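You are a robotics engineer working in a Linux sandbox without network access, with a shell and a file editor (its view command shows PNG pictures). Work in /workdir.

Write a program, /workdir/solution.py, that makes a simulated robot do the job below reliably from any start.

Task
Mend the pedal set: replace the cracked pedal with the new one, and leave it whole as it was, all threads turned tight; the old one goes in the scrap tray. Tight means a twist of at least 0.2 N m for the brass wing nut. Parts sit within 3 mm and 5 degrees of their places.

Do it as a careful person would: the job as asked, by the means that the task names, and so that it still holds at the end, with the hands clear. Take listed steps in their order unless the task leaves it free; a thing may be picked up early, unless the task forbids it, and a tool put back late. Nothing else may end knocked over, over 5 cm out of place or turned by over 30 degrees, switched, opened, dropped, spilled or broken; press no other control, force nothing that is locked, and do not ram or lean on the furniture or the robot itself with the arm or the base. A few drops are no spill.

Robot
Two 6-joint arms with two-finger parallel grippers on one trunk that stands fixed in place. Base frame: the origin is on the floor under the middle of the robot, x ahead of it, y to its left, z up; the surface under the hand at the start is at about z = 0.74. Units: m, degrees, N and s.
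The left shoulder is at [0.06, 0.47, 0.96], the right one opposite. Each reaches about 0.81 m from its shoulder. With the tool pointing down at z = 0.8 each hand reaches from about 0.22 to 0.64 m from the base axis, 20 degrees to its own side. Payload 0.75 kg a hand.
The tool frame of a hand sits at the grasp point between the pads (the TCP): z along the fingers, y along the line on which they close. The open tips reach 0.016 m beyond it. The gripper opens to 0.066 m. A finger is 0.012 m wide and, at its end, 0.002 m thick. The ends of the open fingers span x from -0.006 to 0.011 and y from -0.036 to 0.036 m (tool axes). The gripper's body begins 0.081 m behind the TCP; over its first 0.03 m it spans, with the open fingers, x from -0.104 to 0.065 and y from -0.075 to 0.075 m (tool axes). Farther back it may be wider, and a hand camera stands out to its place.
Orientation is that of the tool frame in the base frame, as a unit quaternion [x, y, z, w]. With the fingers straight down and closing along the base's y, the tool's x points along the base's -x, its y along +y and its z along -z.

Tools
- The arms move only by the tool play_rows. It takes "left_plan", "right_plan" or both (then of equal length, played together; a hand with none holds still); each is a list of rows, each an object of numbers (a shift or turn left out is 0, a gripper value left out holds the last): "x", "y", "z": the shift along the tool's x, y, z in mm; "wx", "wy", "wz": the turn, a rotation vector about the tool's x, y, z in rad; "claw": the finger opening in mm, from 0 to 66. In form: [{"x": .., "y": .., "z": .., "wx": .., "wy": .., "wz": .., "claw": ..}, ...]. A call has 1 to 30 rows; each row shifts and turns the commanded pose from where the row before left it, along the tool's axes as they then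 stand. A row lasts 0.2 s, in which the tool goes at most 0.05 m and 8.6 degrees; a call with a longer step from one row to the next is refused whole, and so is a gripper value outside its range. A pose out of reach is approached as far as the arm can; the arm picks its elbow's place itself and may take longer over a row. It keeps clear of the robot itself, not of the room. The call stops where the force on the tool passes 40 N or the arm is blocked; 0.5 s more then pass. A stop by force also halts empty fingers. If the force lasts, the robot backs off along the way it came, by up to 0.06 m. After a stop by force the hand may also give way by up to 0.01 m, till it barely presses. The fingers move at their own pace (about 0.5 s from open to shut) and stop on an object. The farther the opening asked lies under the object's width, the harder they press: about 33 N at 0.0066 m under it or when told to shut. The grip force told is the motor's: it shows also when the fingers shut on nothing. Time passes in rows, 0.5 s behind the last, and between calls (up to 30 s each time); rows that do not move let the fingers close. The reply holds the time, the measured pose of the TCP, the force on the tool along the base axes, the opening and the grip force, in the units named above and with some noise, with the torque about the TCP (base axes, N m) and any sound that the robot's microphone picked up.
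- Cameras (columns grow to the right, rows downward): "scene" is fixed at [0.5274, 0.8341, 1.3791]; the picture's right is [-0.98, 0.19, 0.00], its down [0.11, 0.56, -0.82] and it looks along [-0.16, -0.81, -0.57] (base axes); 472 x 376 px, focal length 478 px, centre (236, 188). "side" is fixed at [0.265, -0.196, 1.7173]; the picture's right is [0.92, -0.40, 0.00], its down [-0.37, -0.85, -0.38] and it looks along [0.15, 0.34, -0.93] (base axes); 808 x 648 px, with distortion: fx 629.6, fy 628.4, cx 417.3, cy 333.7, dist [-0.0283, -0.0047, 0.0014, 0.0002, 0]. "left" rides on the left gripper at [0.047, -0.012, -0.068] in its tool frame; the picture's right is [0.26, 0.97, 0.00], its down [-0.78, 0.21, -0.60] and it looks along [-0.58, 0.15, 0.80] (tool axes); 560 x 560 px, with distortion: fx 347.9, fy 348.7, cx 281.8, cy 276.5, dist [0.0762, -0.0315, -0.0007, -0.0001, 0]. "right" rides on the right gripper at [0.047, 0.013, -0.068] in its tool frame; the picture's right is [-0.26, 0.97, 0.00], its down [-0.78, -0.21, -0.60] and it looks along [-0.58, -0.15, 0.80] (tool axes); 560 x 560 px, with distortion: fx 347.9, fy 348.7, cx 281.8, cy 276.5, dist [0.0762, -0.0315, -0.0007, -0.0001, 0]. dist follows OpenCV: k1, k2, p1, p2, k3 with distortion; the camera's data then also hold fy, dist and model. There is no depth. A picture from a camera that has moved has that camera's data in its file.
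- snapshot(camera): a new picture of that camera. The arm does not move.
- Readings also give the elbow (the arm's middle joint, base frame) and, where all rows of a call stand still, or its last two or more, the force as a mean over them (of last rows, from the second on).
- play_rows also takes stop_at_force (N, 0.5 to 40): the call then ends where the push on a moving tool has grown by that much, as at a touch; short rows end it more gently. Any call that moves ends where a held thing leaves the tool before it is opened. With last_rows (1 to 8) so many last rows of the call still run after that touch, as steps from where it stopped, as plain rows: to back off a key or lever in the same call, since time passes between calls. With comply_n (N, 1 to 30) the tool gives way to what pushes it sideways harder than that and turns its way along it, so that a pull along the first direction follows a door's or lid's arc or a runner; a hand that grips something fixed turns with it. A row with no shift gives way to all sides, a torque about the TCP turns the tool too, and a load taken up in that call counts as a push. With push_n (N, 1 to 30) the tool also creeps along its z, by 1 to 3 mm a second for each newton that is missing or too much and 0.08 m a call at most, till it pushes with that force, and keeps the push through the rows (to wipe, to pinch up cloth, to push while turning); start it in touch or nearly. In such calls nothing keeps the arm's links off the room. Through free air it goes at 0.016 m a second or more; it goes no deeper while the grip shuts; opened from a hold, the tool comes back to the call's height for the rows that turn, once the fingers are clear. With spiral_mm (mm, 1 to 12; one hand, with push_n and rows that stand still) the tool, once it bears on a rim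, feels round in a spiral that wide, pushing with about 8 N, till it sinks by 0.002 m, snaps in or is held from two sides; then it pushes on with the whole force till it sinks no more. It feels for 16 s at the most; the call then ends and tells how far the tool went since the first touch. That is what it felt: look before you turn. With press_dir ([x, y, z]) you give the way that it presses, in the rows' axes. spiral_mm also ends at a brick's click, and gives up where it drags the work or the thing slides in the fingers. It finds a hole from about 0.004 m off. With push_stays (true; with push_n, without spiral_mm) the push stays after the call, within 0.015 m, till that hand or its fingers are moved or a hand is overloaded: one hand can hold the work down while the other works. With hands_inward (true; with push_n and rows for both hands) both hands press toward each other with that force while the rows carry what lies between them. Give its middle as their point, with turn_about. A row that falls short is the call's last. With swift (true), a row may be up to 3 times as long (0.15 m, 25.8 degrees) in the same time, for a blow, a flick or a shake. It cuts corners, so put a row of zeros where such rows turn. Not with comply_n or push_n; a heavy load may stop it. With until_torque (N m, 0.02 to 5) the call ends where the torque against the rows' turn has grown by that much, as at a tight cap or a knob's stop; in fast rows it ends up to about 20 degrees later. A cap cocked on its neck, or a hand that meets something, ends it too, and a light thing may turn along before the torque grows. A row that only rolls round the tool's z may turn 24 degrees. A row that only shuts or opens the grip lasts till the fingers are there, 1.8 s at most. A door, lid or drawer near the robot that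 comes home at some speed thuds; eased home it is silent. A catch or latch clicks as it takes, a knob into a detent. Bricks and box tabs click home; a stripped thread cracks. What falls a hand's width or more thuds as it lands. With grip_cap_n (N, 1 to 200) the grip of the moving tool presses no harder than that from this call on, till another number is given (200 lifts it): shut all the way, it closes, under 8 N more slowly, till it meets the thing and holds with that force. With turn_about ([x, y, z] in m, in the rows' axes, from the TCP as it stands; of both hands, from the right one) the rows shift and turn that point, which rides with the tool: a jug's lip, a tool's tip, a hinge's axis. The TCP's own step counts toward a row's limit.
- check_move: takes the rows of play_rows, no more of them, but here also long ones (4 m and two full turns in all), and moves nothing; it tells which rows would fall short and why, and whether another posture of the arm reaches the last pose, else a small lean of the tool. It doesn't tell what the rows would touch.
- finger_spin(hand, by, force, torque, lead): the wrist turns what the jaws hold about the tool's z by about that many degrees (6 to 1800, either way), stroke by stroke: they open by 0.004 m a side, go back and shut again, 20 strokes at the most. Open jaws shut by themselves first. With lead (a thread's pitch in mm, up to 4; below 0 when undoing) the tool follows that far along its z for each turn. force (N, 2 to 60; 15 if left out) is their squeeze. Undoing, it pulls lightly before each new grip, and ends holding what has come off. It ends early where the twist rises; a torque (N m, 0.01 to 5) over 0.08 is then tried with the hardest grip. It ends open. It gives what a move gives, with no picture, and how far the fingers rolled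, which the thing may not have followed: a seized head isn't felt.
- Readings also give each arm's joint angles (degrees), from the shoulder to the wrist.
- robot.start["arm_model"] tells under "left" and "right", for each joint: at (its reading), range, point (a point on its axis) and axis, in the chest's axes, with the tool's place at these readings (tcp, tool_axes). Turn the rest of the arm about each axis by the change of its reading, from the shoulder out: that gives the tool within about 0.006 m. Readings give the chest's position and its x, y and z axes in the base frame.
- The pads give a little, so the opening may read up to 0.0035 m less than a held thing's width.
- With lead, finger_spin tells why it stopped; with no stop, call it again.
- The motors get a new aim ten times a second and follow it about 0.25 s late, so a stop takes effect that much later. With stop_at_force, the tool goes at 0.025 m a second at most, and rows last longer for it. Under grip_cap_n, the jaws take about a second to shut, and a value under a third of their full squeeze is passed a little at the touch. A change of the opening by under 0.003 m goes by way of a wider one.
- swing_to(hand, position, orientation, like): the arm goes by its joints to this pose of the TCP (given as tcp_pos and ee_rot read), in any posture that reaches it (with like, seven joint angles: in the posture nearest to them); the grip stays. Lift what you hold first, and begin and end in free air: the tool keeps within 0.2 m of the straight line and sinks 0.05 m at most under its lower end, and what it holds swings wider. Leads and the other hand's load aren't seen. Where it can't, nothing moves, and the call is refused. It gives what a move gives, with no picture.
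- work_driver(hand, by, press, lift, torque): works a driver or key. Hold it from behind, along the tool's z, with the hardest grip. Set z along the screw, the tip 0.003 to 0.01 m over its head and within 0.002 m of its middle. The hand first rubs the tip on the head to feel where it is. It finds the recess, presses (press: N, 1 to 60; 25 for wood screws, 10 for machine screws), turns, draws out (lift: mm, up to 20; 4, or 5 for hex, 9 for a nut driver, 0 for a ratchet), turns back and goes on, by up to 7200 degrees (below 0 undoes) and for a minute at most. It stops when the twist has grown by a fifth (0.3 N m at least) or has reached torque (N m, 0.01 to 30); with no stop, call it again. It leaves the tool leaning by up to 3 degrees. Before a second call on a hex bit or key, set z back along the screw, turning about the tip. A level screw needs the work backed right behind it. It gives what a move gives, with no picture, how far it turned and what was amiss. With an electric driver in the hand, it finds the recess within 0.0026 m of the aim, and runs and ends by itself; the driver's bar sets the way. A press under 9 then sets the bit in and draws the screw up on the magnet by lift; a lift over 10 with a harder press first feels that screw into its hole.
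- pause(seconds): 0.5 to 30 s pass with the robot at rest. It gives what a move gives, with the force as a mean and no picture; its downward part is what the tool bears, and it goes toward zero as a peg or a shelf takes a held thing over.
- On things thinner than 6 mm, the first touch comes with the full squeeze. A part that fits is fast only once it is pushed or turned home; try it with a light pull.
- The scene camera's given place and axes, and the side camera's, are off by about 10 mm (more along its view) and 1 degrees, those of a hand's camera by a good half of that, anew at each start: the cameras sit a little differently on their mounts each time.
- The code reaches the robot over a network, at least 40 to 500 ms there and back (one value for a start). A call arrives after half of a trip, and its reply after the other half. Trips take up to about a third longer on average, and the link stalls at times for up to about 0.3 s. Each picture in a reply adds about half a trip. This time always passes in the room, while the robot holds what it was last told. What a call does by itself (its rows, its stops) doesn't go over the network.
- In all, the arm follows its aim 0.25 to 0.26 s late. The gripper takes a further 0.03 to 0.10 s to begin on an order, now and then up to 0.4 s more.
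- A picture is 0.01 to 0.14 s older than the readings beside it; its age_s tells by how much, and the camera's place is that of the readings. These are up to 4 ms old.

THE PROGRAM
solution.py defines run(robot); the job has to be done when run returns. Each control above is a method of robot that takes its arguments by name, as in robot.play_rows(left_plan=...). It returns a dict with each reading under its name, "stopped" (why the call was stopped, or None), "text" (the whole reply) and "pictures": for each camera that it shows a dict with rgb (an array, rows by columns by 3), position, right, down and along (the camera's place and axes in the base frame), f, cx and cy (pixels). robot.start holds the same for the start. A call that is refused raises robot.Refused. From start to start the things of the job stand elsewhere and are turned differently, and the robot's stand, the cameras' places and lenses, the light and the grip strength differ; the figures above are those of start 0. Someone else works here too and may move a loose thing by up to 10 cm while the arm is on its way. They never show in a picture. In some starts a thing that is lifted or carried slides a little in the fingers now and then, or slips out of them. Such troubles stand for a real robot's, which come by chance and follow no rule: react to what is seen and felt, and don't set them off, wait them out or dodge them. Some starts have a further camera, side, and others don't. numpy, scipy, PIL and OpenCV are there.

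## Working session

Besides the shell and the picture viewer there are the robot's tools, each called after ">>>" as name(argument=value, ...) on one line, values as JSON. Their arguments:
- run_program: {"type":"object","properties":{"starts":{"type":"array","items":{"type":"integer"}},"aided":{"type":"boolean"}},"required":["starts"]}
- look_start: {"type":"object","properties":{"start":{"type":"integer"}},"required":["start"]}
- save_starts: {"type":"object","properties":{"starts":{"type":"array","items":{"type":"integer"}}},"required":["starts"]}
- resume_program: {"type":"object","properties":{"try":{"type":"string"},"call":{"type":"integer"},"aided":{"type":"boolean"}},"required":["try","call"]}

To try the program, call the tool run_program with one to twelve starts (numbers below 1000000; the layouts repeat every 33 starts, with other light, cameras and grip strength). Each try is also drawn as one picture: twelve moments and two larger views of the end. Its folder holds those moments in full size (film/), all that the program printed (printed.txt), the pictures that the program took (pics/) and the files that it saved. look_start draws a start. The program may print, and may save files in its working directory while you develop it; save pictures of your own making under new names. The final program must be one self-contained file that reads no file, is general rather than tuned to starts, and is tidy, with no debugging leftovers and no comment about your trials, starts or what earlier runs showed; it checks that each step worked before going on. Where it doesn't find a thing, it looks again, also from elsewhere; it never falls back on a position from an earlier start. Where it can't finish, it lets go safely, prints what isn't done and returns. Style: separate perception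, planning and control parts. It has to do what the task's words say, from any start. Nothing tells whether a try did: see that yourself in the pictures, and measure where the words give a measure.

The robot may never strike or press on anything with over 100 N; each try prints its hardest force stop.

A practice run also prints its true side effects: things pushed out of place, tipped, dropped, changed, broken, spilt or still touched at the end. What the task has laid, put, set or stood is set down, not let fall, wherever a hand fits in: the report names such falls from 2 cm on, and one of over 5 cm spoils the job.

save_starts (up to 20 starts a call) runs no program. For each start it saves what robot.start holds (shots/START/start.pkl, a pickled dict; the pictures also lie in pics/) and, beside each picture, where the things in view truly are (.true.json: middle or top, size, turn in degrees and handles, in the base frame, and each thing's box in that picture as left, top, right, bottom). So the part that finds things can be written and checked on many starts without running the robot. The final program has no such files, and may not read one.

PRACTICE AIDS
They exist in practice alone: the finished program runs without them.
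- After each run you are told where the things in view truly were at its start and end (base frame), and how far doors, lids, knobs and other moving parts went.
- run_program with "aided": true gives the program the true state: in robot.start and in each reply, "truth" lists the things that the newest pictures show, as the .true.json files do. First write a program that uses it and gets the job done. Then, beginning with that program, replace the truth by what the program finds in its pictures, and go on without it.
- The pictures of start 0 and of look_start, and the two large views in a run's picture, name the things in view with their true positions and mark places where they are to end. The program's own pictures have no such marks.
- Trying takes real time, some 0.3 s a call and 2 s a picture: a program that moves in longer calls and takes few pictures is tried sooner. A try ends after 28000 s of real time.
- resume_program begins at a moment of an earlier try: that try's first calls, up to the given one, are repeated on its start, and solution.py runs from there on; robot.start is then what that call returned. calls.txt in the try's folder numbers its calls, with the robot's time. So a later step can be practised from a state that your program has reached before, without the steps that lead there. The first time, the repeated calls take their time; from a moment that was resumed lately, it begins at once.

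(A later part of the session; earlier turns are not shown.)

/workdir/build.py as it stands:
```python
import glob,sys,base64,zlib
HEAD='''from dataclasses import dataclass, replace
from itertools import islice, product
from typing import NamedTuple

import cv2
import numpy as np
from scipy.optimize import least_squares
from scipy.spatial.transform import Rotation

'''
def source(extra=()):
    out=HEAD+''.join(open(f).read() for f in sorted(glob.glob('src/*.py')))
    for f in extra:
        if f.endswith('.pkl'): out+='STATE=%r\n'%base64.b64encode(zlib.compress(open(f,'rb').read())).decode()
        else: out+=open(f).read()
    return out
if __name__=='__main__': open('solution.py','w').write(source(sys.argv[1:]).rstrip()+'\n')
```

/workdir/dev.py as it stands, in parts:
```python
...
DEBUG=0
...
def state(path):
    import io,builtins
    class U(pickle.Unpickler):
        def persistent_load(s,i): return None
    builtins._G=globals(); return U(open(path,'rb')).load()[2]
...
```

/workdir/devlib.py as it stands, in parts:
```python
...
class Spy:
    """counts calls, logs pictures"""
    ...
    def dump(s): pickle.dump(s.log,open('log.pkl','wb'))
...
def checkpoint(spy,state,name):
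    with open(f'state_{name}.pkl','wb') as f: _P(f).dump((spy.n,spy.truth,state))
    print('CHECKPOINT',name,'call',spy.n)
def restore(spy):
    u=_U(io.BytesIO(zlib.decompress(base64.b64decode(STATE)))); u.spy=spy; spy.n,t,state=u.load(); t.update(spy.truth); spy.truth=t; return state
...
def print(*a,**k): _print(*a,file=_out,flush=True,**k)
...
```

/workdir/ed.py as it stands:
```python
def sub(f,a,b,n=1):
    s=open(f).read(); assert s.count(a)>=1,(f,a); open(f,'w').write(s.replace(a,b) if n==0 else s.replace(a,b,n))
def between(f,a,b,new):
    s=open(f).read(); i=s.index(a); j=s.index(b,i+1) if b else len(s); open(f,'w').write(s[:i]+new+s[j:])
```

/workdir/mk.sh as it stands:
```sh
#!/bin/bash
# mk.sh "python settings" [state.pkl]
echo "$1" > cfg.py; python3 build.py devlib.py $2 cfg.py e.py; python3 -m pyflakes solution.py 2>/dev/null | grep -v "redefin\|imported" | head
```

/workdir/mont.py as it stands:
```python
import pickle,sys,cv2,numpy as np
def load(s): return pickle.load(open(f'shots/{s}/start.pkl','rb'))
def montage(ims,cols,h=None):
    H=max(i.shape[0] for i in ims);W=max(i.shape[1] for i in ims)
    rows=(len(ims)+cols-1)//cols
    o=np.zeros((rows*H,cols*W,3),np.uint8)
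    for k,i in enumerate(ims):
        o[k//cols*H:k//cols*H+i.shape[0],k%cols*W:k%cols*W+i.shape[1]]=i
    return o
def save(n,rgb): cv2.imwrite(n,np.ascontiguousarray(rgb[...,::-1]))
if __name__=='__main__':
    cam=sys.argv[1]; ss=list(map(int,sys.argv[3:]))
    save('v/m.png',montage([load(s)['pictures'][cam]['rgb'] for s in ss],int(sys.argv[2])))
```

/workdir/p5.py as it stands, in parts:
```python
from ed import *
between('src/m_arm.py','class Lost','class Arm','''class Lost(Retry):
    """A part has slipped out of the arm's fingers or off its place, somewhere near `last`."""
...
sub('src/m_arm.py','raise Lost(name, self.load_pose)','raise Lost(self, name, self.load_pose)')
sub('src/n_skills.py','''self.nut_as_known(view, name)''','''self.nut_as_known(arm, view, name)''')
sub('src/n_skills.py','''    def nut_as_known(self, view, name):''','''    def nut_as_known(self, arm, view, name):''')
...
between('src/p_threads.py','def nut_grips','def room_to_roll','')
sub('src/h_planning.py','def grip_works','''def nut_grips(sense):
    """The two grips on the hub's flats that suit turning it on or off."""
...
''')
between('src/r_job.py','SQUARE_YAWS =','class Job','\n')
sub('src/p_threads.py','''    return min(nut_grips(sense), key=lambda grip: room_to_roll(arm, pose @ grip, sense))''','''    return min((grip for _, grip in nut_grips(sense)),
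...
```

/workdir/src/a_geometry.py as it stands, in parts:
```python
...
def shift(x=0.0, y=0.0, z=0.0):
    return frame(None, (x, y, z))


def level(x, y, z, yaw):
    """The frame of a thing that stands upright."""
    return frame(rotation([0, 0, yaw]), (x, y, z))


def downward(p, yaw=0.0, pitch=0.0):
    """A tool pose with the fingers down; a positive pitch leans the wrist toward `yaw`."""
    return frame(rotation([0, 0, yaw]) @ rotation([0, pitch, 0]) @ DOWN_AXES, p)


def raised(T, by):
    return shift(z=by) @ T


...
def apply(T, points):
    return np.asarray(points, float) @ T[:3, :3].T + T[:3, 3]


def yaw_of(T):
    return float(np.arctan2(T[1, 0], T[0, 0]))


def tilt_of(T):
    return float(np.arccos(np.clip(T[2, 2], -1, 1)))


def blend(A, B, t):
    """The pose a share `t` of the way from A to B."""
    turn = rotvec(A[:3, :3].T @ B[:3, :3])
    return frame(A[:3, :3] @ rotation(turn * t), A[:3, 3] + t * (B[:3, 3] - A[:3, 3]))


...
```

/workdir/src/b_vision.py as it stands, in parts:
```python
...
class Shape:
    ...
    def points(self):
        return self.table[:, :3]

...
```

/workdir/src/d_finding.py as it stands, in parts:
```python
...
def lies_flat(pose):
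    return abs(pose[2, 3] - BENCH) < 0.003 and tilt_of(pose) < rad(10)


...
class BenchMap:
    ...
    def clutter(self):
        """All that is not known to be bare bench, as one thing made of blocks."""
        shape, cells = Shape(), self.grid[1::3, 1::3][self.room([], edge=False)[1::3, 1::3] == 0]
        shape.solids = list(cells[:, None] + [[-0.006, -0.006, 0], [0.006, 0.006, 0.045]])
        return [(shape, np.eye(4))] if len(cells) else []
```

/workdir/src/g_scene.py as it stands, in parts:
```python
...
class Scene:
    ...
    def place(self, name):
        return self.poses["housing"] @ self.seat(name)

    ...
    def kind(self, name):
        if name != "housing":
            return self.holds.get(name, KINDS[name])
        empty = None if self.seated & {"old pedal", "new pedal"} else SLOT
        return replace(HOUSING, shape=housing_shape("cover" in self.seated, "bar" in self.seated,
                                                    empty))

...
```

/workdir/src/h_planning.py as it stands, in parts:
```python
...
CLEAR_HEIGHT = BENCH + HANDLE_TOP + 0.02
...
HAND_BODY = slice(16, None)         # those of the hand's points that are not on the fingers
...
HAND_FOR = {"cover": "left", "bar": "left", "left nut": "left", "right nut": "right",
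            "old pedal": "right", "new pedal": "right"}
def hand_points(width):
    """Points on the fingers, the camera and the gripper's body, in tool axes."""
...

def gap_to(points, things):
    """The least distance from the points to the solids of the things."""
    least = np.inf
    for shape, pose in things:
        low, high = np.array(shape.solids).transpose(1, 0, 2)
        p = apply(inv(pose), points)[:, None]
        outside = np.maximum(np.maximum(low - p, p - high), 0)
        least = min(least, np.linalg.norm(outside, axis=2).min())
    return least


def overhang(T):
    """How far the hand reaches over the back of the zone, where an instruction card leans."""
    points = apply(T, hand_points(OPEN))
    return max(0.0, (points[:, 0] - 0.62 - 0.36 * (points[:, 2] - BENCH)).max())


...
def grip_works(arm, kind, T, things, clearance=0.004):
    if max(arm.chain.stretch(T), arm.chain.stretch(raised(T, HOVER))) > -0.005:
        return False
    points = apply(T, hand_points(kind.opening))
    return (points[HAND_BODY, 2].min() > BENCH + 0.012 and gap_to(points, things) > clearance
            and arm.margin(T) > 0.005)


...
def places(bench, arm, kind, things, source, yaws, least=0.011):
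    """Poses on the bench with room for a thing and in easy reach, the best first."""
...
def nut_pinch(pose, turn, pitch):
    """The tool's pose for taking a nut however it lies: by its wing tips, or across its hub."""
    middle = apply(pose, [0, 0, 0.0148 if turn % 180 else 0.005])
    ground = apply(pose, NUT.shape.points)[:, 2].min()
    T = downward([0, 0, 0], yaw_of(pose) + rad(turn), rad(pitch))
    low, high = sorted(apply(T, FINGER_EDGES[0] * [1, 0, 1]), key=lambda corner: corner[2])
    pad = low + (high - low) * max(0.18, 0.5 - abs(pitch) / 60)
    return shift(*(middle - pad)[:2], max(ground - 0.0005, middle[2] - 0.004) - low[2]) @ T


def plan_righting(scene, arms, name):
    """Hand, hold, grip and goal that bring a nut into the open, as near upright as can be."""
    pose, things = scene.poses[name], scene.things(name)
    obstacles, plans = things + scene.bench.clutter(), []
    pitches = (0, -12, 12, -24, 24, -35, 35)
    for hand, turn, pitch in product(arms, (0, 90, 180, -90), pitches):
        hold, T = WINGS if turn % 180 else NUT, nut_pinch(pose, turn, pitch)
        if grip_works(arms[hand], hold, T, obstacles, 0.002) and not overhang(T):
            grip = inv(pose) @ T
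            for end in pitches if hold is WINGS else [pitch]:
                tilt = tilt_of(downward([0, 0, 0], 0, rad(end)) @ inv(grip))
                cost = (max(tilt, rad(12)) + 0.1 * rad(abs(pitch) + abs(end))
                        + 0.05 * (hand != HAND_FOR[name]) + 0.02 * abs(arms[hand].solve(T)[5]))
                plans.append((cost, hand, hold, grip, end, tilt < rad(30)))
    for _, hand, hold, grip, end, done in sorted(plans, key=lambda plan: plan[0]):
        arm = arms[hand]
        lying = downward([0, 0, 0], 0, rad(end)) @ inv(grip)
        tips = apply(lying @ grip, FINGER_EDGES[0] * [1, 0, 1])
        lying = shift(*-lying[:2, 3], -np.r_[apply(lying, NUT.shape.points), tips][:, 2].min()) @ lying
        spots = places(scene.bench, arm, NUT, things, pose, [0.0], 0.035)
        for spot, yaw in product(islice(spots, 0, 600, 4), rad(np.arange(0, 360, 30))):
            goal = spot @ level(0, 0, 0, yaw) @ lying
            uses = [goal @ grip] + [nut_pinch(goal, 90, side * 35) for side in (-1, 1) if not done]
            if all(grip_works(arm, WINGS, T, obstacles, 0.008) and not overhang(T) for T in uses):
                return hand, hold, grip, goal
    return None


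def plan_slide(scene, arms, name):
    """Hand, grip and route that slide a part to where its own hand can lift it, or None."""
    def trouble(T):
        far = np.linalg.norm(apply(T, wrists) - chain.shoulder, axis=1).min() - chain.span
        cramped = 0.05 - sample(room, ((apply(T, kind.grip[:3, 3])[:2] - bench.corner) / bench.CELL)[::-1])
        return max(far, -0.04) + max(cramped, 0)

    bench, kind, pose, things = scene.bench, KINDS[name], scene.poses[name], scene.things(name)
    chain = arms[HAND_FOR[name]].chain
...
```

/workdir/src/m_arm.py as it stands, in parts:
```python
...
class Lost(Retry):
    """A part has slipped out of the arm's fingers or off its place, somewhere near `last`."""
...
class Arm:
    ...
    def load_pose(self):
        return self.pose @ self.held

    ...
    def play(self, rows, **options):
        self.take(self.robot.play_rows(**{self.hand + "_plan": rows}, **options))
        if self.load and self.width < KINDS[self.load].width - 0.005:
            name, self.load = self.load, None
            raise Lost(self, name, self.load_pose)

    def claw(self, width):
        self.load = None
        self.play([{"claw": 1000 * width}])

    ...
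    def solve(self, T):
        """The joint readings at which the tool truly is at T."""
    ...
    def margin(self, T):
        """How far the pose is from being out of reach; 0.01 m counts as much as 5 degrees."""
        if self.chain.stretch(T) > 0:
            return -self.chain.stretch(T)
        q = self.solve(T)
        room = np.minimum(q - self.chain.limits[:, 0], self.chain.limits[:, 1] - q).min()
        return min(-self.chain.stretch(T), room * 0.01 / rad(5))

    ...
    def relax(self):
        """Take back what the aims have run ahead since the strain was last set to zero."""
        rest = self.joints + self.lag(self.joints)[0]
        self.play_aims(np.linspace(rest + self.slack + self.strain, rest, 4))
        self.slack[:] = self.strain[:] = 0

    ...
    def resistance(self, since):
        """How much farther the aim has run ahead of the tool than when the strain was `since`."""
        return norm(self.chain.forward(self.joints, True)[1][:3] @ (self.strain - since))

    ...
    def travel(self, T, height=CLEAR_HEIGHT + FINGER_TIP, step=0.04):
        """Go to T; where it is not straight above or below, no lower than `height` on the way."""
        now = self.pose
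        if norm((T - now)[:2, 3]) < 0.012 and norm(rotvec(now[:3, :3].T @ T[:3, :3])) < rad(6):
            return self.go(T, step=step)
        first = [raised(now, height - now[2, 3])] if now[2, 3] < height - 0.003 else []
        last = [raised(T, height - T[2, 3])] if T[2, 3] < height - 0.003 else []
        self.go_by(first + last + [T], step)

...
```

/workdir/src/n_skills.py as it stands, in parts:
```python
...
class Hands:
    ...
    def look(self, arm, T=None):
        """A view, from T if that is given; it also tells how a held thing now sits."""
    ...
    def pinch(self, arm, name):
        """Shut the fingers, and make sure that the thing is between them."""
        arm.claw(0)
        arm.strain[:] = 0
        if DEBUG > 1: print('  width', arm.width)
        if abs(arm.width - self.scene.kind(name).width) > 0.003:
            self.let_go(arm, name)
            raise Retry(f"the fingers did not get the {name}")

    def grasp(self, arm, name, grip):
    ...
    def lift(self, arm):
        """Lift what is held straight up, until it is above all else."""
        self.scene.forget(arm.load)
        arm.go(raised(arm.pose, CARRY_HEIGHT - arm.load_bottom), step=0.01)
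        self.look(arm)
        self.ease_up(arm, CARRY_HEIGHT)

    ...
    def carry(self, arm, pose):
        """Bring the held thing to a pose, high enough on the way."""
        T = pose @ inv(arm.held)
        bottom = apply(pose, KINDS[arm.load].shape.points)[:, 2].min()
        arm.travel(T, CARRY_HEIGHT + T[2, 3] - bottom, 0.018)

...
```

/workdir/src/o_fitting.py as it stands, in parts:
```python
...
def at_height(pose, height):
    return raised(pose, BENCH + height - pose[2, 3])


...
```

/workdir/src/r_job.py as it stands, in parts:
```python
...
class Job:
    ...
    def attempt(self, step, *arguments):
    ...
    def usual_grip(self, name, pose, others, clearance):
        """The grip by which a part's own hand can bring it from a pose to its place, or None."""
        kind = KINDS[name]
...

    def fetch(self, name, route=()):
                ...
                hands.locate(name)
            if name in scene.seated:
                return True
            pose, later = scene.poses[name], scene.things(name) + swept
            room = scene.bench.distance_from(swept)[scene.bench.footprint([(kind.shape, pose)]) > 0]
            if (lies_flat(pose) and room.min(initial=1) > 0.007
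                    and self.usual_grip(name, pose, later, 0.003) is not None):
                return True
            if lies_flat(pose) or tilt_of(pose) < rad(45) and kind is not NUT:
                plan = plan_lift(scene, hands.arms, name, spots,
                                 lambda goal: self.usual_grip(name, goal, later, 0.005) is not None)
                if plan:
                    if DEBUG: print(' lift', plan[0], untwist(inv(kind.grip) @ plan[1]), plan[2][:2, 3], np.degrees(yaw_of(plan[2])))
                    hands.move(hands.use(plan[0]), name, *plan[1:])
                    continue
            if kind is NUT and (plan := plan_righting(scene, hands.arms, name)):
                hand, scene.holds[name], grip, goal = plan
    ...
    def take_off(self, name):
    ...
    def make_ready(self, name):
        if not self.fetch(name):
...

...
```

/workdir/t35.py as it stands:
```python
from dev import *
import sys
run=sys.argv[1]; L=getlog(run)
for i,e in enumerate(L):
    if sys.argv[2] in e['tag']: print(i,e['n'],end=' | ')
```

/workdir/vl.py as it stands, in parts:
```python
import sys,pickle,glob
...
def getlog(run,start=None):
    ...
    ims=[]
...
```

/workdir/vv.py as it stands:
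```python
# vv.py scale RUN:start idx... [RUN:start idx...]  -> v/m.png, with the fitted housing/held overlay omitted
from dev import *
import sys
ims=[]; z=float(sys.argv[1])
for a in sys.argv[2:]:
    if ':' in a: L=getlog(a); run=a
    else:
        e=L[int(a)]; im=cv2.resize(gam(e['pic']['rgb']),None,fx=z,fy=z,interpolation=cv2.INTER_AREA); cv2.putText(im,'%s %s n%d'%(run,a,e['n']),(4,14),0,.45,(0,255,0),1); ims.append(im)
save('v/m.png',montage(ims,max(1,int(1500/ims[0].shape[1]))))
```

```bash
cd /workdir && cat src/d_finding.py | sed -n 175,330p; python3 - <<'E'
from dev import *
L=getlog('31:8')
for i in (5,6,7,13,14):
    r=L[i]['r']; print(i,r['left_gripper_width'],r['left_gripper_force'],r['left_force'],r['left_tcp_pos'])
E
python3 vv.py 0.6 31:8 4 5 6 7 13 14 8 9
```

```text
    for slot in SLOTS:
        pad = np.array([[1.2 * slot, y, PEDAL_SEAT + 0.0064] for y in (-0.12, -0.135)])
        uv = view.project(apply(housing, pad))
        if sample(view.free, uv).min() > 0.9 and not HOUSING.shape.hidden(pad, eye).any():
            shine[slot] = sample(view.image[..., 0], uv).mean()
    return [slot for slot, value in shine.items() if value < 0.5 * max(shine.values())]


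def fit_held(view, kind, start, leeway):
    """The frame in tool axes of a thing between the pads, near `start`, and how well it fits."""
    def held(v):
        return twist(np.r_[v[:5], 0]) @ start @ level(0, 0, 0, v[5])

    prior = [leeway, 0.0002, 0.003, 0.1 if kind is WINGS else 0.004, 15 * leeway,
             0.2 if kind is NUT else 0.005]
    fit = refine([view], kind.shape, lambda v, view: inv(view.mount) @ held(v), np.zeros(6), prior,
                 (10, 6, 4, 2.5, 2), jitter=(0.0002, 0.003))
    return held(fit.x), fit


def best_fit(found):
    return max(found, key=lambda item: item[1].share * min(item[1].count, 40))


def find_held(view, kind, expected):
    """The frame of a held thing in tool axes: much as expected, unless it has clearly slid."""
    def best(starts, leeway):
        return best_fit(fit_held(view, kind, twist(np.array([x, 0, z, 0, rad(pitch), 0])) @ expected
                                 @ level(0, 0, 0, rad(spin)), leeway)
                        for x, z, pitch in starts for spin in ((0, -22, 22) if kind is NUT else (0,)))

    firm, fit = best([(0, 0, 0)], 0.001 if kind in (NUT, WINGS) else 0.0003)
    slid, other = best([(0, 0, 0), *product((-0.006, 0.006), (0, 0.005), (-6, 0, 6))], 0.003)
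    if DEBUG: print('  held firm %.2f %d' % (fit.share, fit.count), untwist(firm @ inv(expected)) * 1e3, 'slid %.2f %d' % (other.share, other.count), untwist(slid @ inv(expected)) * 1e3, 'SLID' * (other.share > fit.share + 0.15))
    return slid if other.share > max(fit.share + 0.15, 0.6) else firm


def held_elsewhere(view, kind, expected):
    """Whether a long thing is clearly held at another place along it than was meant."""
    way = expected[:3, :3] @ kind.grip[:3, 0]
    found = {x: fit_held(view, kind, shift(*(x * way)) @ expected, 0.002)
             for x in 0.006 * np.arange(-16, 17)}
    near = best_fit(item for x, item in found.items() if abs(x) < 0.007)[1]
    far = best_fit(item for x, item in found.items() if abs(x) > 0.013)[1]
    if DEBUG: print('  along near %.2f %d far %.2f %d' % (near.share, near.count, far.share, far.count))
    return far.share > max(near.share + 0.1, 0.65) and far.count > near.count


def find_dragged(view, kind, expected):
    """The pose of a thing that stands on the bench and may have twisted in the fingers."""
    pose, fit = max((track([view], kind.shape, upright(expected) @ level(0, 0, 0, rad(turn)))
                     for turn in range(-24, 25, 4)), key=lambda found: found[1].count)
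    if DEBUG: print('  dragged %.2f %d' % (fit.share, fit.count), untwist(inv(expected) @ pose) * 1e3)
    return raised(pose, expected[2, 3] - BENCH) if fit.share > 0.6 and fit.count > 25 else expected


def find_seated_nut(view, guess):
    """The pose of a nut on its stud, whichever way its wings point, or None."""
    pose, fit = max((track([view], NUT.shape, guess @ level(0, 0, 0, yaw), (12, 7, 4, 2.5, 2))
                     for yaw in rad(np.arange(-80, 81, 20))), key=lambda found: found[1].count)
    if DEBUG: print('  seated nut %.2f %d' % (fit.share, fit.count), untwist(inv(guess) @ pose)[[0, 1, 5]] * 1e3)
    return pose if fit.share > 0.7 and fit.count >= 35 else None


def find_stud(view, foot):
    """How far a bare stud is from the frame `foot`, or None: it is less red than the cover."""
    def mean(image, mask):
        return cv2.filter2D(image * view.free, -1, mask.astype(np.float32) / mask.sum())

    log, top = np.log(view.image + 10), STUD_TOP - COVER_TOP
    paleness = log[..., 1] - log[..., 0]
    around = apply(foot, np.c_[circle(0.01, 40), np.zeros(40)])
    paleness -= np.median(sample(paleness, view.project(around)))
    points = apply(foot, [(*p, z) for radius, z in ((0.003, 0), (0.003, top - 0.003), (0.002, top))
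                          for p in circle(radius, 16)])
    outline = view.project(points) - view.project(points.mean(0))
    inside = fill_hulls(np.zeros((81, 81), np.uint8), [outline[:, ::-1] + 40])
    ring = cv2.dilate(inside, np.ones((9, 9), np.uint8)) - inside
    shifts = plane_grid((-0.008, -0.008), (0.008, 0.008), 0.0002, 0).reshape(-1, 3)
    uv = view.project(points.mean(0) + shifts)
    score = sample(mean(paleness, inside) - mean(paleness, ring), uv)
    best = score.argmax()
    in_sight = sample(mean(1, inside), uv)[best]
    if DEBUG: print('  stud %.2f %.2f' % (score[best], in_sight), shifts[best] * 1e3)
    return shifts[best] if score[best] > 0.07 and in_sight > 0.9 else None


def is_below(view, kind, pose):
    """Whether the little that shows past a held thing agrees with a red thing at that pose."""
    log = np.log(view.image + 10)
    red = (log[..., 0] - log[..., 1:].max(2) > 0.4) & (view.free > 0)
    corners = apply(inv(view.pose) @ pose, kind.shape.corners)
    corners[..., 2] = np.maximum(corners[..., 2], 0.02)
    inside = fill_hulls(np.zeros(red.shape, np.uint8), view.pixels(corners)[..., ::-1]) * view.free > 0
    if DEBUG: print('  below', (red & inside).sum() / max((red | inside).sum(), 1), inside.sum())
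    return (red & inside).sum() >= 0.6 * (red | inside).sum()


def hide(view, shape, pose):
    for corners in apply(inv(view.pose) @ pose, shape.corners):
        view.hide(cv2.convexHull(view.pixels(corners).astype(np.float32))[:, 0], 6)


class BenchMap:
    """Which cells of the zone are known to hold nothing but the things of the job."""

    CELL = 0.004

    def __init__(self, front=0.0):
        self.front = front
        self.corner = np.maximum(ZONE[0], [front + 0.005, -np.inf])
        self.grid = plane_grid(self.corner, ZONE[1], self.CELL, BENCH)
        self.bare = np.zeros(self.grid.shape[:2], bool)

    def footprint(self, things):
        mask = np.zeros(self.bare.shape, np.uint8)
        for shape, pose in things:
            fill_hulls(mask, (apply(pose, shape.corners)[..., :2] - self.corner) / self.CELL)
        return mask

    def note(self, view):
        self.bare |= seen_from_above(view, bench_likeness(view), self.grid) > 0.5

    def claim(self, shape, pose):
        """Take it that there is bench under a thing and closely round it."""
        self.bare |= cv2.dilate(self.footprint([(shape, pose)]), np.ones((11, 11), np.uint8)) > 0

    def distance_from(self, things):
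        return cv2.distanceTransform(1 - self.footprint(things), cv2.DIST_L2, 5) * self.CELL

    def room(self, things, edge=True):
        """How far each cell is from the things, from all else, and from the zone's edge."""
        _, labels, stats, _ = cv2.connectedComponentsWithStats((~self.bare).astype(np.uint8))
        stain = stats[:, cv2.CC_STAT_AREA] * self.CELL ** 2 < 0.0005
        free = (self.bare | stain[labels]) & (self.footprint(things) == 0)
        free = np.pad(free, 1, constant_values=not edge).astype(np.uint8)
        return cv2.distanceTransform(free, cv2.DIST_L2, 5)[1:-1, 1:-1] * self.CELL

    def clutter(self):
        """All that is not known to be bare bench, as one thing made of blocks."""
        shape, cells = Shape(), self.grid[1::3, 1::3][self.room([], edge=False)[1::3, 1::3] == 0]
        shape.solids = list(cells[:, None] + [[-0.006, -0.006, 0], [0.006, 0.006, 0.045]])
        return [(shape, np.eye(4))] if len(cells) else []


5 0.0542 0.1 [2.7, -1.0, 3.6] [0.3428, 0.3373, 0.8128]
6 0.0446 0.0 [-2.0, 0.3, -5.5] [0.3329, 0.335, 0.8581]
7 0.0446 0.0 [-4.2, 4.5, 2.5] [0.3687, 0.296, 0.7827]
13 0.0539 0.0 [2.1, -1.0, 2.8] [0.3358, 0.3217, 0.8133]
14 0.0364 32.0 [-1.4, 0.3, -6.2] [0.3337, 0.324, 0.8539]
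```

View /workdir/v/m.png

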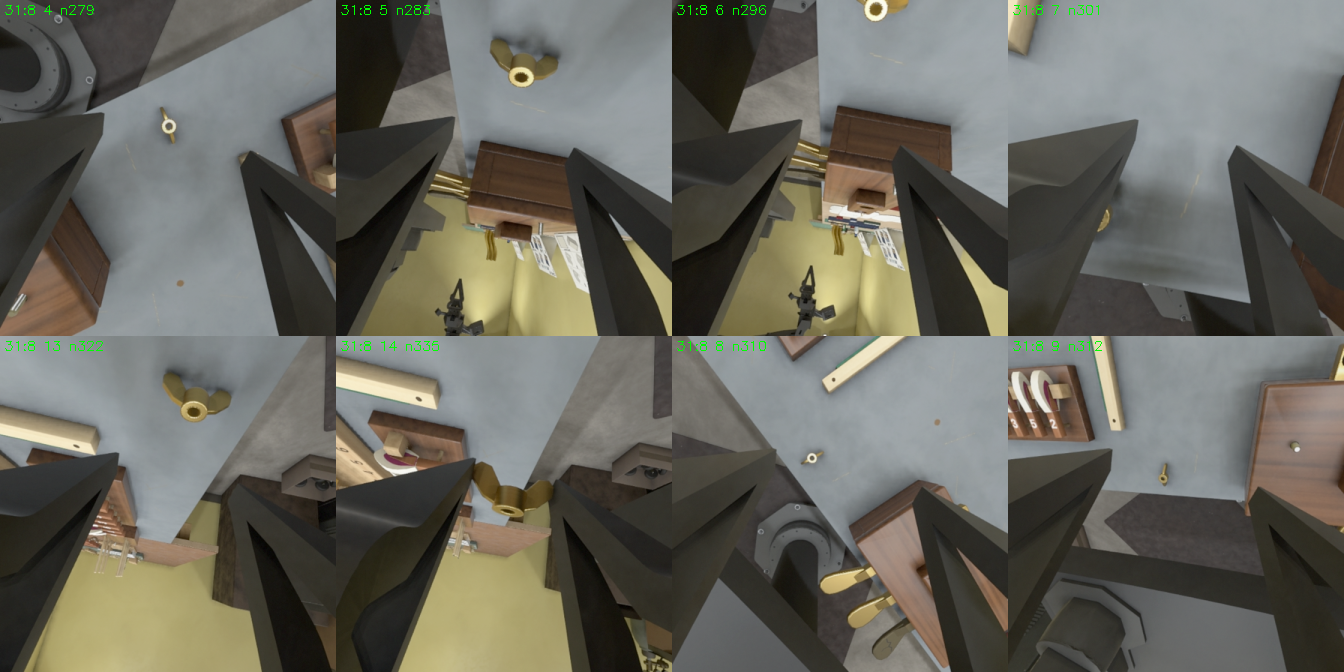

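```bash
cd /workdir && python3 - <<'E'
from ed import *
between('src/h_planning.py','def plan_righting','def plan_slide','''def plan_righting(scene, arms, name):
    """Hand, hold, grip and goal that bring a nut into the open, as near upright as can be.

    The hand can lean farthest when it sets the nut down on an end of the closed housing.
    """
    pose, things = scene.poses[name], scene.things(name)
    obstacles, plans = things + scene.bench.clutter(), []
    pitches, steep = (0, -12, 12, -24, 24, -35, 35), (-50, 50, -64, 64)
    for hand, turn, pitch in product(arms, (0, 90, 180, -90), pitches):
        hold, T = WINGS if turn % 180 else NUT, nut_pinch(pose, turn, pitch)
        if grip_works(arms[hand], hold, raised(T, 0.004), obstacles, 0.002) and not overhang(T):
            grip = inv(pose) @ T
            for end in pitches + steep if hold is WINGS else [pitch]:
                tilt = tilt_of(downward([0, 0, 0], 0, rad(end)) @ inv(grip))
                cost = (max(tilt, rad(12)) + 0.1 * rad(abs(pitch) + abs(end)) + 0.2 * (end in steep)
                        + 0.05 * (hand != HAND_FOR[name]) + 0.02 * abs(arms[hand].solve(T)[5]))
                if tilt < rad(36) or end not in steep:
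                    plans.append((cost, hand, hold, grip, end, tilt < rad(36)))
    for _, hand, hold, grip, end, done in sorted(plans, key=lambda plan: plan[0]):
        arm = arms[hand]
        lying = downward([0, 0, 0], 0, rad(end)) @ inv(grip)
        tips = apply(lying @ grip, FINGER_EDGES[0] * [1, 0, 1])
        lying = shift(*-lying[:2, 3], -np.r_[apply(lying, NUT.shape.points), tips][:, 2].min()) @ lying
        spots = ([scene.place(name) @ shift(0, -0.042)] if end in steep else
                 islice(places(scene.bench, arm, NUT, things, pose, [0.0], 0.035), 0, 600, 4))
        for spot, yaw in product(spots, rad(np.arange(0, 360, 30))):
            goal = spot @ level(0, 0, 0, yaw) @ lying
            uses = [goal @ grip] + [nut_pinch(goal, 90, side * 35) for side in (-1, 1) if not done]
            if all(grip_works(arm, WINGS, T, obstacles, 0.008) and not overhang(T) for T in uses):
                return hand, hold, grip, goal
    return None


''')
sub('src/h_planning.py',"ground = apply(pose, NUT.shape.points)[:, 2].min()","ground = max(apply(pose, NUT.shape.points)[:, 2].min(), BENCH)")
sub('src/r_job.py',"if lies_flat(pose) or tilt_of(pose) < rad(45) and kind is not NUT:","if tilt_of(pose) < rad(15 if kind is NUT else 45):")
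sub('src/m_arm.py','''        first = [raised(now''','''        height = max(height, *(CLEAR_HEIGHT + end[2, 3] - lowest_of_body(end) for end in (now, T)))
        first = [raised(now''')
sub('src/h_planning.py','''def gap_to(points''','''def lowest_of_body(T):
    return apply(T, hand_points(OPEN)[HAND_BODY])[:, 2].min()


def gap_to(points''')
sub('src/h_planning.py','''    points = apply(T, hand_points(kind.opening))
    return (points[HAND_BODY, 2].min() > BENCH + 0.012 and gap_to(points, things) > clearance
            and arm.margin(T) > 0.005)''','''    return (lowest_of_body(T) > BENCH + 0.012
            and gap_to(apply(T, hand_points(kind.opening)), things) > clearance
            and arm.margin(T) > 0.005)''')
sub('src/n_skills.py','''        arm.claw(0)
        arm.strain[:] = 0
        if DEBUG > 1: print('  width', arm.width)
        if abs(arm.width''','''        if arm.resistance(0) > 0.003:
            arm.relax()
        arm.claw(0)
        arm.strain[:] = 0
        if DEBUG > 1: print('  width', arm.width)
        if arm.stopped or abs(arm.width''')
E
grep -n "def between" -A8 ed.py; cat dev.py | grep -n "def state" -A14; grep -n "def resistance" -A3 src/m_arm.py
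```

```text
3:def between(f,a,b,new):
4-    s=open(f).read(); i=s.index(a); j=s.index(b,i+1) if b else len(s); open(f,'w').write(s[:i]+new+s[j:])
33:def state(path):
34-    import io,builtins
35-    class U(pickle.Unpickler):
36-        def persistent_load(s,i): return None
37-    builtins._G=globals(); return U(open(path,'rb')).load()[2]
38-def fit_shape(make,p0,obs,prior=.002,reaches=(8,5,3,2,2),pp=(.006,.006,1e-5,1e-5,1e-5,.03),jit=(.0004,.0015),fixed=()):
39-    """obs: list of (views, T). returns params, poses"""
40-    names=list(p0); p=np.array([p0[n] for n in names],float); Ts=[T for _,T in obs]; n=len(p); VV=[(g,v) for g,(vs,_) in enumerate(obs) for v in vs]
41-    x=np.r_[p,np.zeros(6*len(obs)+6*len(VV))]; x0=x.copy(); W=1/np.r_[[1e-6 if k in fixed else prior for k in names],np.tile(pp,len(obs)),np.tile(np.repeat(jit,3),len(VV))]**2
42-    for reach in reaches:
43-      for sc in (reach/2,reach/4):
44-        S=make(**dict(zip(names,x[:n]))); D=[]
45-        for e in np.eye(n):
46-            t=make(**dict(zip(names,x[:n]+1e-8*e))).table; D.append((t[:,:3]-S.table[:,:3])/1e-8 if len(t)==len(S.table) else 0*S.table[:,:3])
47-        S.table=np.c_[S.table,np.hstack(D)]; Hm=np.diag(W); g=W*(x0-x); sh=[]; TT=[]
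185:    def resistance(self, since):
186-        """How much farther the aim has run ahead of the tool than when the strain was `since`."""
187-        return norm(self.chain.forward(self.joints, True)[1][:3] @ (self.strain - since))
188-
```

```bash
cd /workdir && ./mk.sh "LAST=4" runs/030_start8/state_drop264.pkl
```

```text
(no output)
```

>>> resume_program(try="030_start8", call=264)

```text
start 8: the program ran to its end; ended at 583 s after 35 calls; force stops 0; side effects: none; picture: runs/032_start8/film.png
truly, at the start (base frame, m): pedal housing middle [0.539, 0.15, 0.783], turned -84.0 degrees; left pedal middle [0.503, 0.213, 0.779], turned -84.0 degrees; middle pedal middle [0.51, 0.147, 0.779], turned -84.0 degrees; new pedal middle [0.542, -0.055, 0.75], turned -103.0 degrees; housing cover middle [0.539, 0.15, 0.815], turned -84.0 degrees; brass wing nut middle [0.548, 0.244, 0.822], turned -84.0 degrees; brass wing nut middle [0.567, 0.06, 0.822], turned -84.0 degrees; cracked pedal middle [0.516, 0.081, 0.779], turned -84.0 degrees; brass scrap top [0.55, -0.214, 0.744], turned 81.0 degrees; hammer rest rail middle [0.532, 0.392, 0.748], turned -1.0 degrees; felt hammer head middle [0.439, 0.465, 0.779], turned -90.0 degrees; felt hammer head middle [0.439, 0.497, 0.779], turned -90.0 degrees; felt hammer head middle [0.439, 0.529, 0.779], turned -90.0 degrees; scrap tray middle [0.55, -0.214, 0.754], turned 81.0 degrees; head rack middle [0.435, 0.545, 0.761], turned -90.0 degrees
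truly, at the end (base frame, m): pedal housing middle [0.383, 0.083, 0.783], turned -91.0 degrees; left pedal middle [0.354, 0.15, 0.779], turned -91.0 degrees; middle pedal middle [0.353, 0.084, 0.779], turned -91.0 degrees; new pedal middle [0.491, -0.308, 0.75], turned -100.0 degrees; housing cover middle [0.383, 0.083, 0.815], turned -91.0 degrees; brass wing nut middle [0.376, 0.404, 0.749], turned 90.0 degrees; brass wing nut middle [0.399, -0.009, 0.822], turned -91.0 degrees; cracked pedal middle [0.352, 0.017, 0.779], turned -91.0 degrees; brass scrap top [0.55, -0.214, 0.744], turned 81.0 degrees; felt hammer head middle [0.439, 0.465, 0.779], turned -90.0 degrees; felt hammer head middle [0.439, 0.497, 0.779], turned -90.0 degrees; felt hammer head middle [0.439, 0.529, 0.779], turned -90.0 degrees; head rack middle [0.435, 0.545, 0.761], turned -90.0 degrees; hammer rest rail middle [0.532, 0.392, 0.748], turned -1.0 degrees; felt hammer head middle [0.439, 0.561, 0.779], turned -90.0 degrees; felt hammer head middle [0.439, 0.593, 0.779], turned -90.0 degrees
truly, parts that move: white mailer left front ear turns from 90 (shut) to 0 (open) degrees: -0 at the start, -0 to -0 on the way, -0 at the end; white mailer left inner wall turns from 90 (shut) to 0 (open) degrees: 0 at the start, 0 to 0 on the way, 0 at the end; white mailer left wall top turns from 90 (shut) to 0 (open) degrees: 0 at the start, 0 to 0 on the way, 0 at the end
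done 299 t 583
```

```bash
cd /workdir && cat runs/032_start8/trace.txt | cut -c1-200; python3 vv.py 0.6 32:8 0 1 2 3 4 5 6 7
```

```text
  fallen [385.2  324.23 737.22] -30 0 0.97 249 [0.96 0.99 0.97] 13 next 0.75
  fallen [385.42 324.1  737.81] 150 1 0.96 404 [0.96 0.99 0.95 0.95 0.92] 18 next 0.73
== take_off_leftnut call 279 t 543 cpu 14
 seek left nut True (array([385.28, 323.55]), '150.2', '1.00')
  recheck left nut [ 0.75  0.29 -1.32]
  reach left nut [-0.75 -0.11  0.42  1.75 -0.16  2.  ]
  width 0.0121
  held firm 0.89 58 [ 0.9  -0.14 -0.28 -3.18 -6.04 -3.59] slid 0.91 59 [ 0.99 -0.14 -0.29 -3.32 -7.8  -3.78] 
  held firm 0.88 58 [-0.52 -0.01  3.08  0.28 -0.75 -1.28] slid 0.83 55 [-0.63 -0.    3.16  0.57 -0.65 -0.59] 
  lay left nut [-0.63  0.49 -0.03  4.72  0.22 -4.27] [-6.3  0.6  3.9]
CHECKPOINT 4 call 299
```

View /workdir/v/m.png

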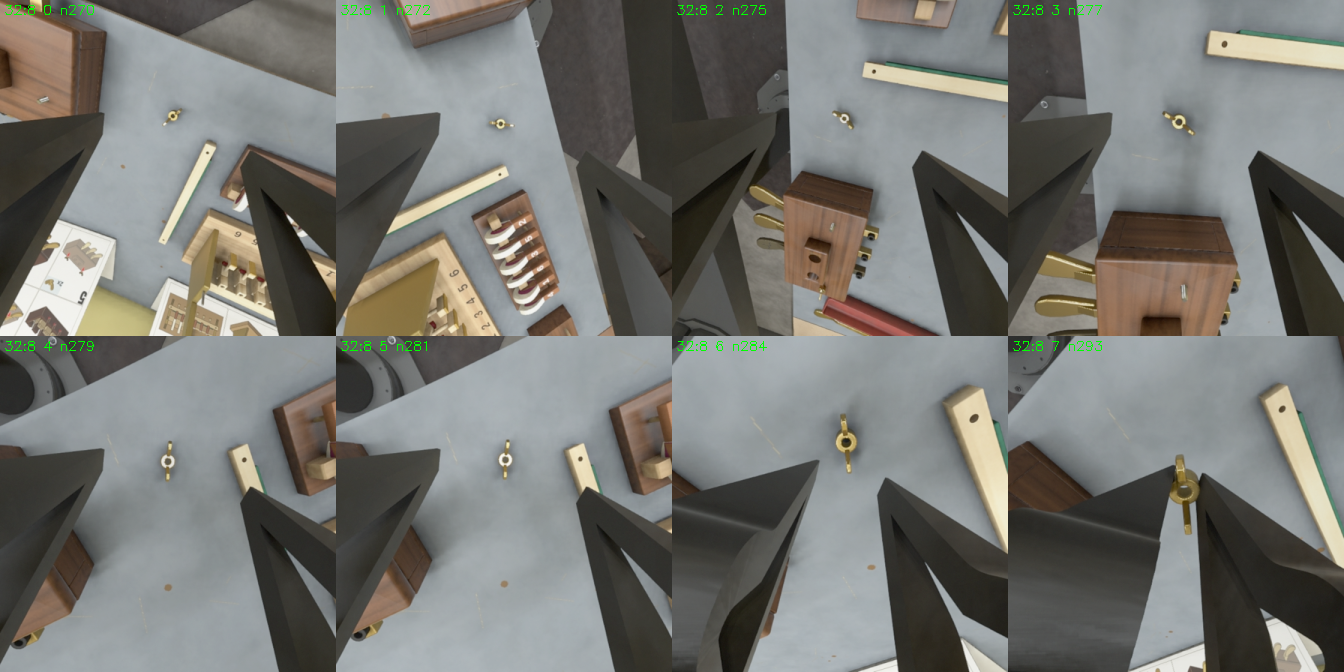

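```bash
cd /workdir && cat > e3.py <<'E'
def run(robot):
    import time
    R=Spy(robot); rnd=np.random.default_rng(SEED); J=restore(R); J.scene.__dict__.setdefault('holds',{}); H=J.hands; S=J.scene
    try:
      for c in range(CYCLES):
        for name in NAMES:
            R.tag='c%d%s'%(c,name.replace(' ','')); print('==',R.tag,'call',R.n,'t %.0f'%R.last['t'],'cpu %.0f'%time.process_time()); first=[True]
            def step():
                if first:
                    first.pop(); J.make_ready(name); A=H.use(HAND_FOR[name]); P=S.poses[name]
                    H.grasp(A,name,J.usual_grip(name,P,S.things(name),0)); H.lift(A)
                    T=blend(A.load_pose,at_height(S.place(name),A.load_pose[2,3]-BENCH),rnd.uniform(*SHARE))
                    H.carry(A,T); last=A.load_pose; A.load=None
                    A.play([{'claw':min(66,1000*A.width+5),'x':rnd.uniform(-6,6),'y':rnd.uniform(-6,6),'wz':rnd.uniform(-.1,.1)}]*4); print('  TRAP',name,last[:3,3]*1e3); raise Lost(A,name,last)
                J.take_off(name)
            J.attempt(step); J.lost=None; checkpoint(R,J,R.tag)
      _print('done',R.n,'t %.0f'%R.last['t'])
    except Exception as e:
        import traceback; print(traceback.format_exc()[-700:]); _print('FAILED',R.tag,R.n,repr(e)[:150])
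        for A in J.hands.arms.values(): A.load=None; A.look()
    finally: R.dump()
E
cat > mk3.sh <<'E'
#!/bin/bash
echo "$1" > cfg.py; python3 build.py devlib.py $2 cfg.py e3.py; python3 -m pyflakes solution.py 2>/dev/null | grep -v "redefin\|imported" | head
E
chmod +x mk3.sh; ./mk3.sh "SEED=1;CYCLES=6;NAMES=['left nut'];SHARE=(0.35,1.0)" runs/032_start8/state_4.pkl
```

```text
(no output)
```

>>> resume_program(try="032_start8", call=299)

```text
start 8: the program ran to its end; ended at 849 s after 159 calls; force stops 0; side effects: none; picture: runs/033_start8/film.png
truly, at the start (base frame, m): pedal housing middle [0.539, 0.15, 0.783], turned -84.0 degrees; left pedal middle [0.503, 0.213, 0.779], turned -84.0 degrees; middle pedal middle [0.51, 0.147, 0.779], turned -84.0 degrees; new pedal middle [0.542, -0.055, 0.75], turned -103.0 degrees; housing cover middle [0.539, 0.15, 0.815], turned -84.0 degrees; brass wing nut middle [0.548, 0.244, 0.822], turned -84.0 degrees; brass wing nut middle [0.567, 0.06, 0.822], turned -84.0 degrees; cracked pedal middle [0.516, 0.081, 0.779], turned -84.0 degrees; brass scrap top [0.55, -0.214, 0.744], turned 81.0 degrees; hammer rest rail middle [0.532, 0.392, 0.748], turned -1.0 degrees; felt hammer head middle [0.439, 0.465, 0.779], turned -90.0 degrees; felt hammer head middle [0.439, 0.497, 0.779], turned -90.0 degrees; felt hammer head middle [0.439, 0.529, 0.779], turned -90.0 degrees; scrap tray middle [0.55, -0.214, 0.754], turned 81.0 degrees; head rack middle [0.435, 0.545, 0.761], turned -90.0 degrees
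truly, at the end (base frame, m): pedal housing middle [0.383, 0.083, 0.783], turned -91.0 degrees; left pedal middle [0.355, 0.15, 0.779], turned -91.0 degrees; middle pedal middle [0.353, 0.083, 0.779], turned -91.0 degrees; new pedal middle [0.491, -0.308, 0.75], turned -100.0 degrees; housing cover middle [0.383, 0.083, 0.815], turned -91.0 degrees; brass wing nut middle [0.334, 0.248, 0.749], turned -95.0 degrees; brass wing nut middle [0.399, -0.01, 0.822], turned -91.0 degrees; cracked pedal middle [0.352, 0.017, 0.779], turned -91.0 degrees; brass scrap top [0.55, -0.214, 0.744], turned 81.0 degrees; felt hammer head middle [0.439, 0.465, 0.779], turned -90.0 degrees; hammer rest rail middle [0.532, 0.392, 0.748], turned -1.0 degrees; felt hammer head middle [0.439, 0.497, 0.779], turned -90.0 degrees; white mailer left front ear middle [0.368, -0.564, 0.741], turned to -0.0 degrees (shut 90.0, open 0.0); white mailer left inner wall middle [0.455, -0.493, 0.741], turned to 0.0 degrees (shut 90.0, open 0.0); felt hammer head middle [0.439, 0.529, 0.779], turned -90.0 degrees; white mailer left wall top middle [0.455, -0.525, 0.741], turned to 0.0 degrees (shut 90.0, open 0.0)
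truly, parts that move: white mailer left front ear turns from 90 (shut) to 0 (open) degrees: -0 at the start, -0 to -0 on the way, -0 at the end; white mailer left inner wall turns from 90 (shut) to 0 (open) degrees: 0 at the start, 0 to 0 on the way, 0 at the end; white mailer left wall top turns from 90 (shut) to 0 (open) degrees: 0 at the start, 0 to 0 on the way, 0 at the end; white mailer left outer wall turns from 90 (shut) to 0 (open) degrees: -0 at the start, -0 to -0 on the way, -0 at the end
FAILED c1leftnut 456 Stuck('the fingers do not get round the left nut')
```

```bash
cd /workdir && cat runs/033_start8/trace.txt | cut -c1-200; python3 t35.py 33:8 c
```

```text
== c0leftnut call 299 t 583 cpu 1
 seek left nut True (array([375.15, 404.49]), '89.7', '1.00')
  recheck left nut [-0.3  -0.01  0.16]
  reach left nut [ 0.19  0.11 -0.95  1.11  2.98  0.64]
  width 0.0121
  held firm 0.94 62 [ -0.87  -0.06  -0.68  -0.06 -13.45  -7.2 ] slid 0.92 61 [ -1.11  -0.05  -0.29  -0.34 -19.92  -7.27] 
  TRAP left nut [393.4  245.79 836.91]
again: the left nut has slipped away
CHECKPOINT drop317 call 317
  fallen [393.39 246.11 737.56] -149 2 0.96 232 [0.97 0.93 0.99] 13 next 0.75
  fallen [393.7  246.07 738.21] -149 1 0.96 392 [0.97 0.94 0.97 0.9  0.99] 18 next 0.74
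 seek left nut True (array([393.9 , 245.46]), '-148.8', '1.00')
 lift left [ 0.    0.   -0.    0.48  0.1  -2.71] [0.38 0.4 ] -90.0
  recheck left nut [ 0.24  0.02 -2.26]
  reach left nut [-1.54  2.44  0.05 -1.57  0.35 -2.99]
  width 0.0124
  held firm 0.84 49 [-0.03  0.02 -0.36  4.94 -4.97 -7.01] slid 0.84 49 [ -0.07   0.02  -0.13   4.3  -16.58  -5.63] 
  held firm 0.88 52 [  0.15   0.04  -0.46   4.6    4.58 -11.96] slid 0.88 52 [  0.14   0.04  -0.52   4.89  10.86 -12.62] 
  lay left nut [ 0.37  1.55  0.42  7.12 -3.64  1.92] [ 0.2 -0.9  4.3]
 seek left nut True (array([376.69, 403.79]), '-90.6', '1.00')
CHECKPOINT c0leftnut call 360
== c1leftnut call 360 t 692 cpu 17
 seek left nut True (array([376.76, 403.89]), '-90.6', '1.00')
  recheck left nut [ 0.83 -0.19 -4.89]
  reach left nut [ 0.31 -0.64  0.35 -0.67 -0.2   5.45]
  width 0.0122
  held firm 0.91 60 [ -0.86  -0.06  -0.45  -0.82 -16.11  -9.97] slid 0.89 59 [ -1.01  -0.06  -0.26  -1.4  -25.3  -10.02] 
  [375] heard: thud
  TRAP left nut [388.9  275.27 839.23]
again: the left nut has slipped away
CHECKPOINT drop375 call 375
  fallen [389.14 276.12 737.51] 89 2 0.97 228 [0.98 0.96 0.99] 13 next 0.77
  fallen [389.03 275.96 738.23] -91 1 0.96 389 [0.99 0.95 0.97 0.95 0.94] 19 next 0.76
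 seek left nut True (array([389.28, 275.46]), '-91.1', '1.00')
  recheck left nut [ 0.33 -0.19 -2.2 ]
  reach left nut [-0.45  0.09  0.11 -2.22 -1.58 -1.2 ]
  width 0.0
again: the fingers did not get the left nut
 seek left nut True (array([332.43, 247.62]), '-96.0', '1.00')
  recheck left nut [ 0.52 -0.5  -0.25]
  reach left nut [-0.92 -3.19 -9.84 23.42  2.68  0.14]
again: the fingers do not get round the left nut
 seek left nut True (array([332.08, 247.16]), '-95.6', '1.00')
  recheck left nut [ 0.23 -0.3  -3.32]
  reach left nut [ -3.75   1.24   1.42  -4.99  -0.88 -14.81]
again: the fingers do not get round the left nut
 seek left nut True (array([331.94, 246.94]), '-95.7', '1.00')
  recheck left nut [-0.22 -0.03 -0.58]
  reach left nut [-2.17 -3.26 -8.94 16.63 -1.51 -4.16]
again: the fingers do not get round the left nut
 seek left nut True (array([331.84, 247.19]), '-95.7', '1.00')
  recheck left nut [-0.1   0.27 -0.11]
  reach left nut [-1.15 -1.55 -8.44 15.14  4.64 -1.74]
again: the fingers do not get round the left nut
Traceback (most recent call last):
  File "solution.py", line 2645, in run
    J.attempt(step); J.lost=None; checkpoint(R,J,R.tag)
    ~~~~~~~~~^^^^^^
  File "solution.py", line 2336, in attempt
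    raise Stuck(reason)
<run_path>.Stuck: the fingers do not get round the left nut

0 302 | 1 305 | 2 314 | 3 323 | 4 325 | 5 327 | 6 329 | 7 331 | 8 333 | 9 336 | 10 350 | 11 352 | 12 360 | 13 362 | 14 365 | 15 373 | 16 381 | 17 383 | 18 385 | 19 387 | 20 389 | 21 391 | 22 394 | 23 411 | 24 414 | 25 421 | 26 424 | 27 434 | 28 437 | 29 447 | 30 450 | 31 457 | 32 458 | 
```

```bash
cd /workdir && python3 vv.py 0.66 33:8 22 23 24 26 28 30; python3 - <<'E'
from dev import *
J=state('runs/033_start8/state_drop375.pkl'); S=J.scene
L=getlog('33:8')
for i in (24,26,28,30):
    T=L[i]['tool']; print(T[:3,3]*1e3,np.degrees(yaw_of(T)))
    T=raised(T,BENCH+0.0205-T[2,3])
    P=apply(T,hand_points(0.03)); g=[gap_to(p[None],[(S.kind('housing').shape,S.poses['housing'])]) for p in P]
    k=np.argmin(g); print('  gap',g[k],hand_points(.03)[k],P[k])
print(S.poses['housing'])
E
```

```text
[332.128 248.19  816.14 ] -118.36561044003108
  gap 0.0029128179011575633 [ 0.07  -0.035 -0.055] [0.33  0.17  0.815]
[331.356 248.262 815.103] -117.64533792056109
  gap 0.0029064570953295094 [ 0.07  -0.035 -0.055] [0.329 0.17  0.815]
[329.306 249.021 815.744] -117.90692825914326
  gap 0.0032675543135779056 [ 0.07  -0.035 -0.055] [0.328 0.171 0.815]
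[330.629 247.582 813.996] -117.84614458544588
  gap 0.0035490679195965963 [ 0.07  -0.035 -0.055] [0.329 0.169 0.816]
[[-0.028  1.     0.     0.381]
 [-1.    -0.028  0.     0.083]
 [ 0.     0.     1.     0.74 ]
 [ 0.     0.     0.     1.   ]]
```

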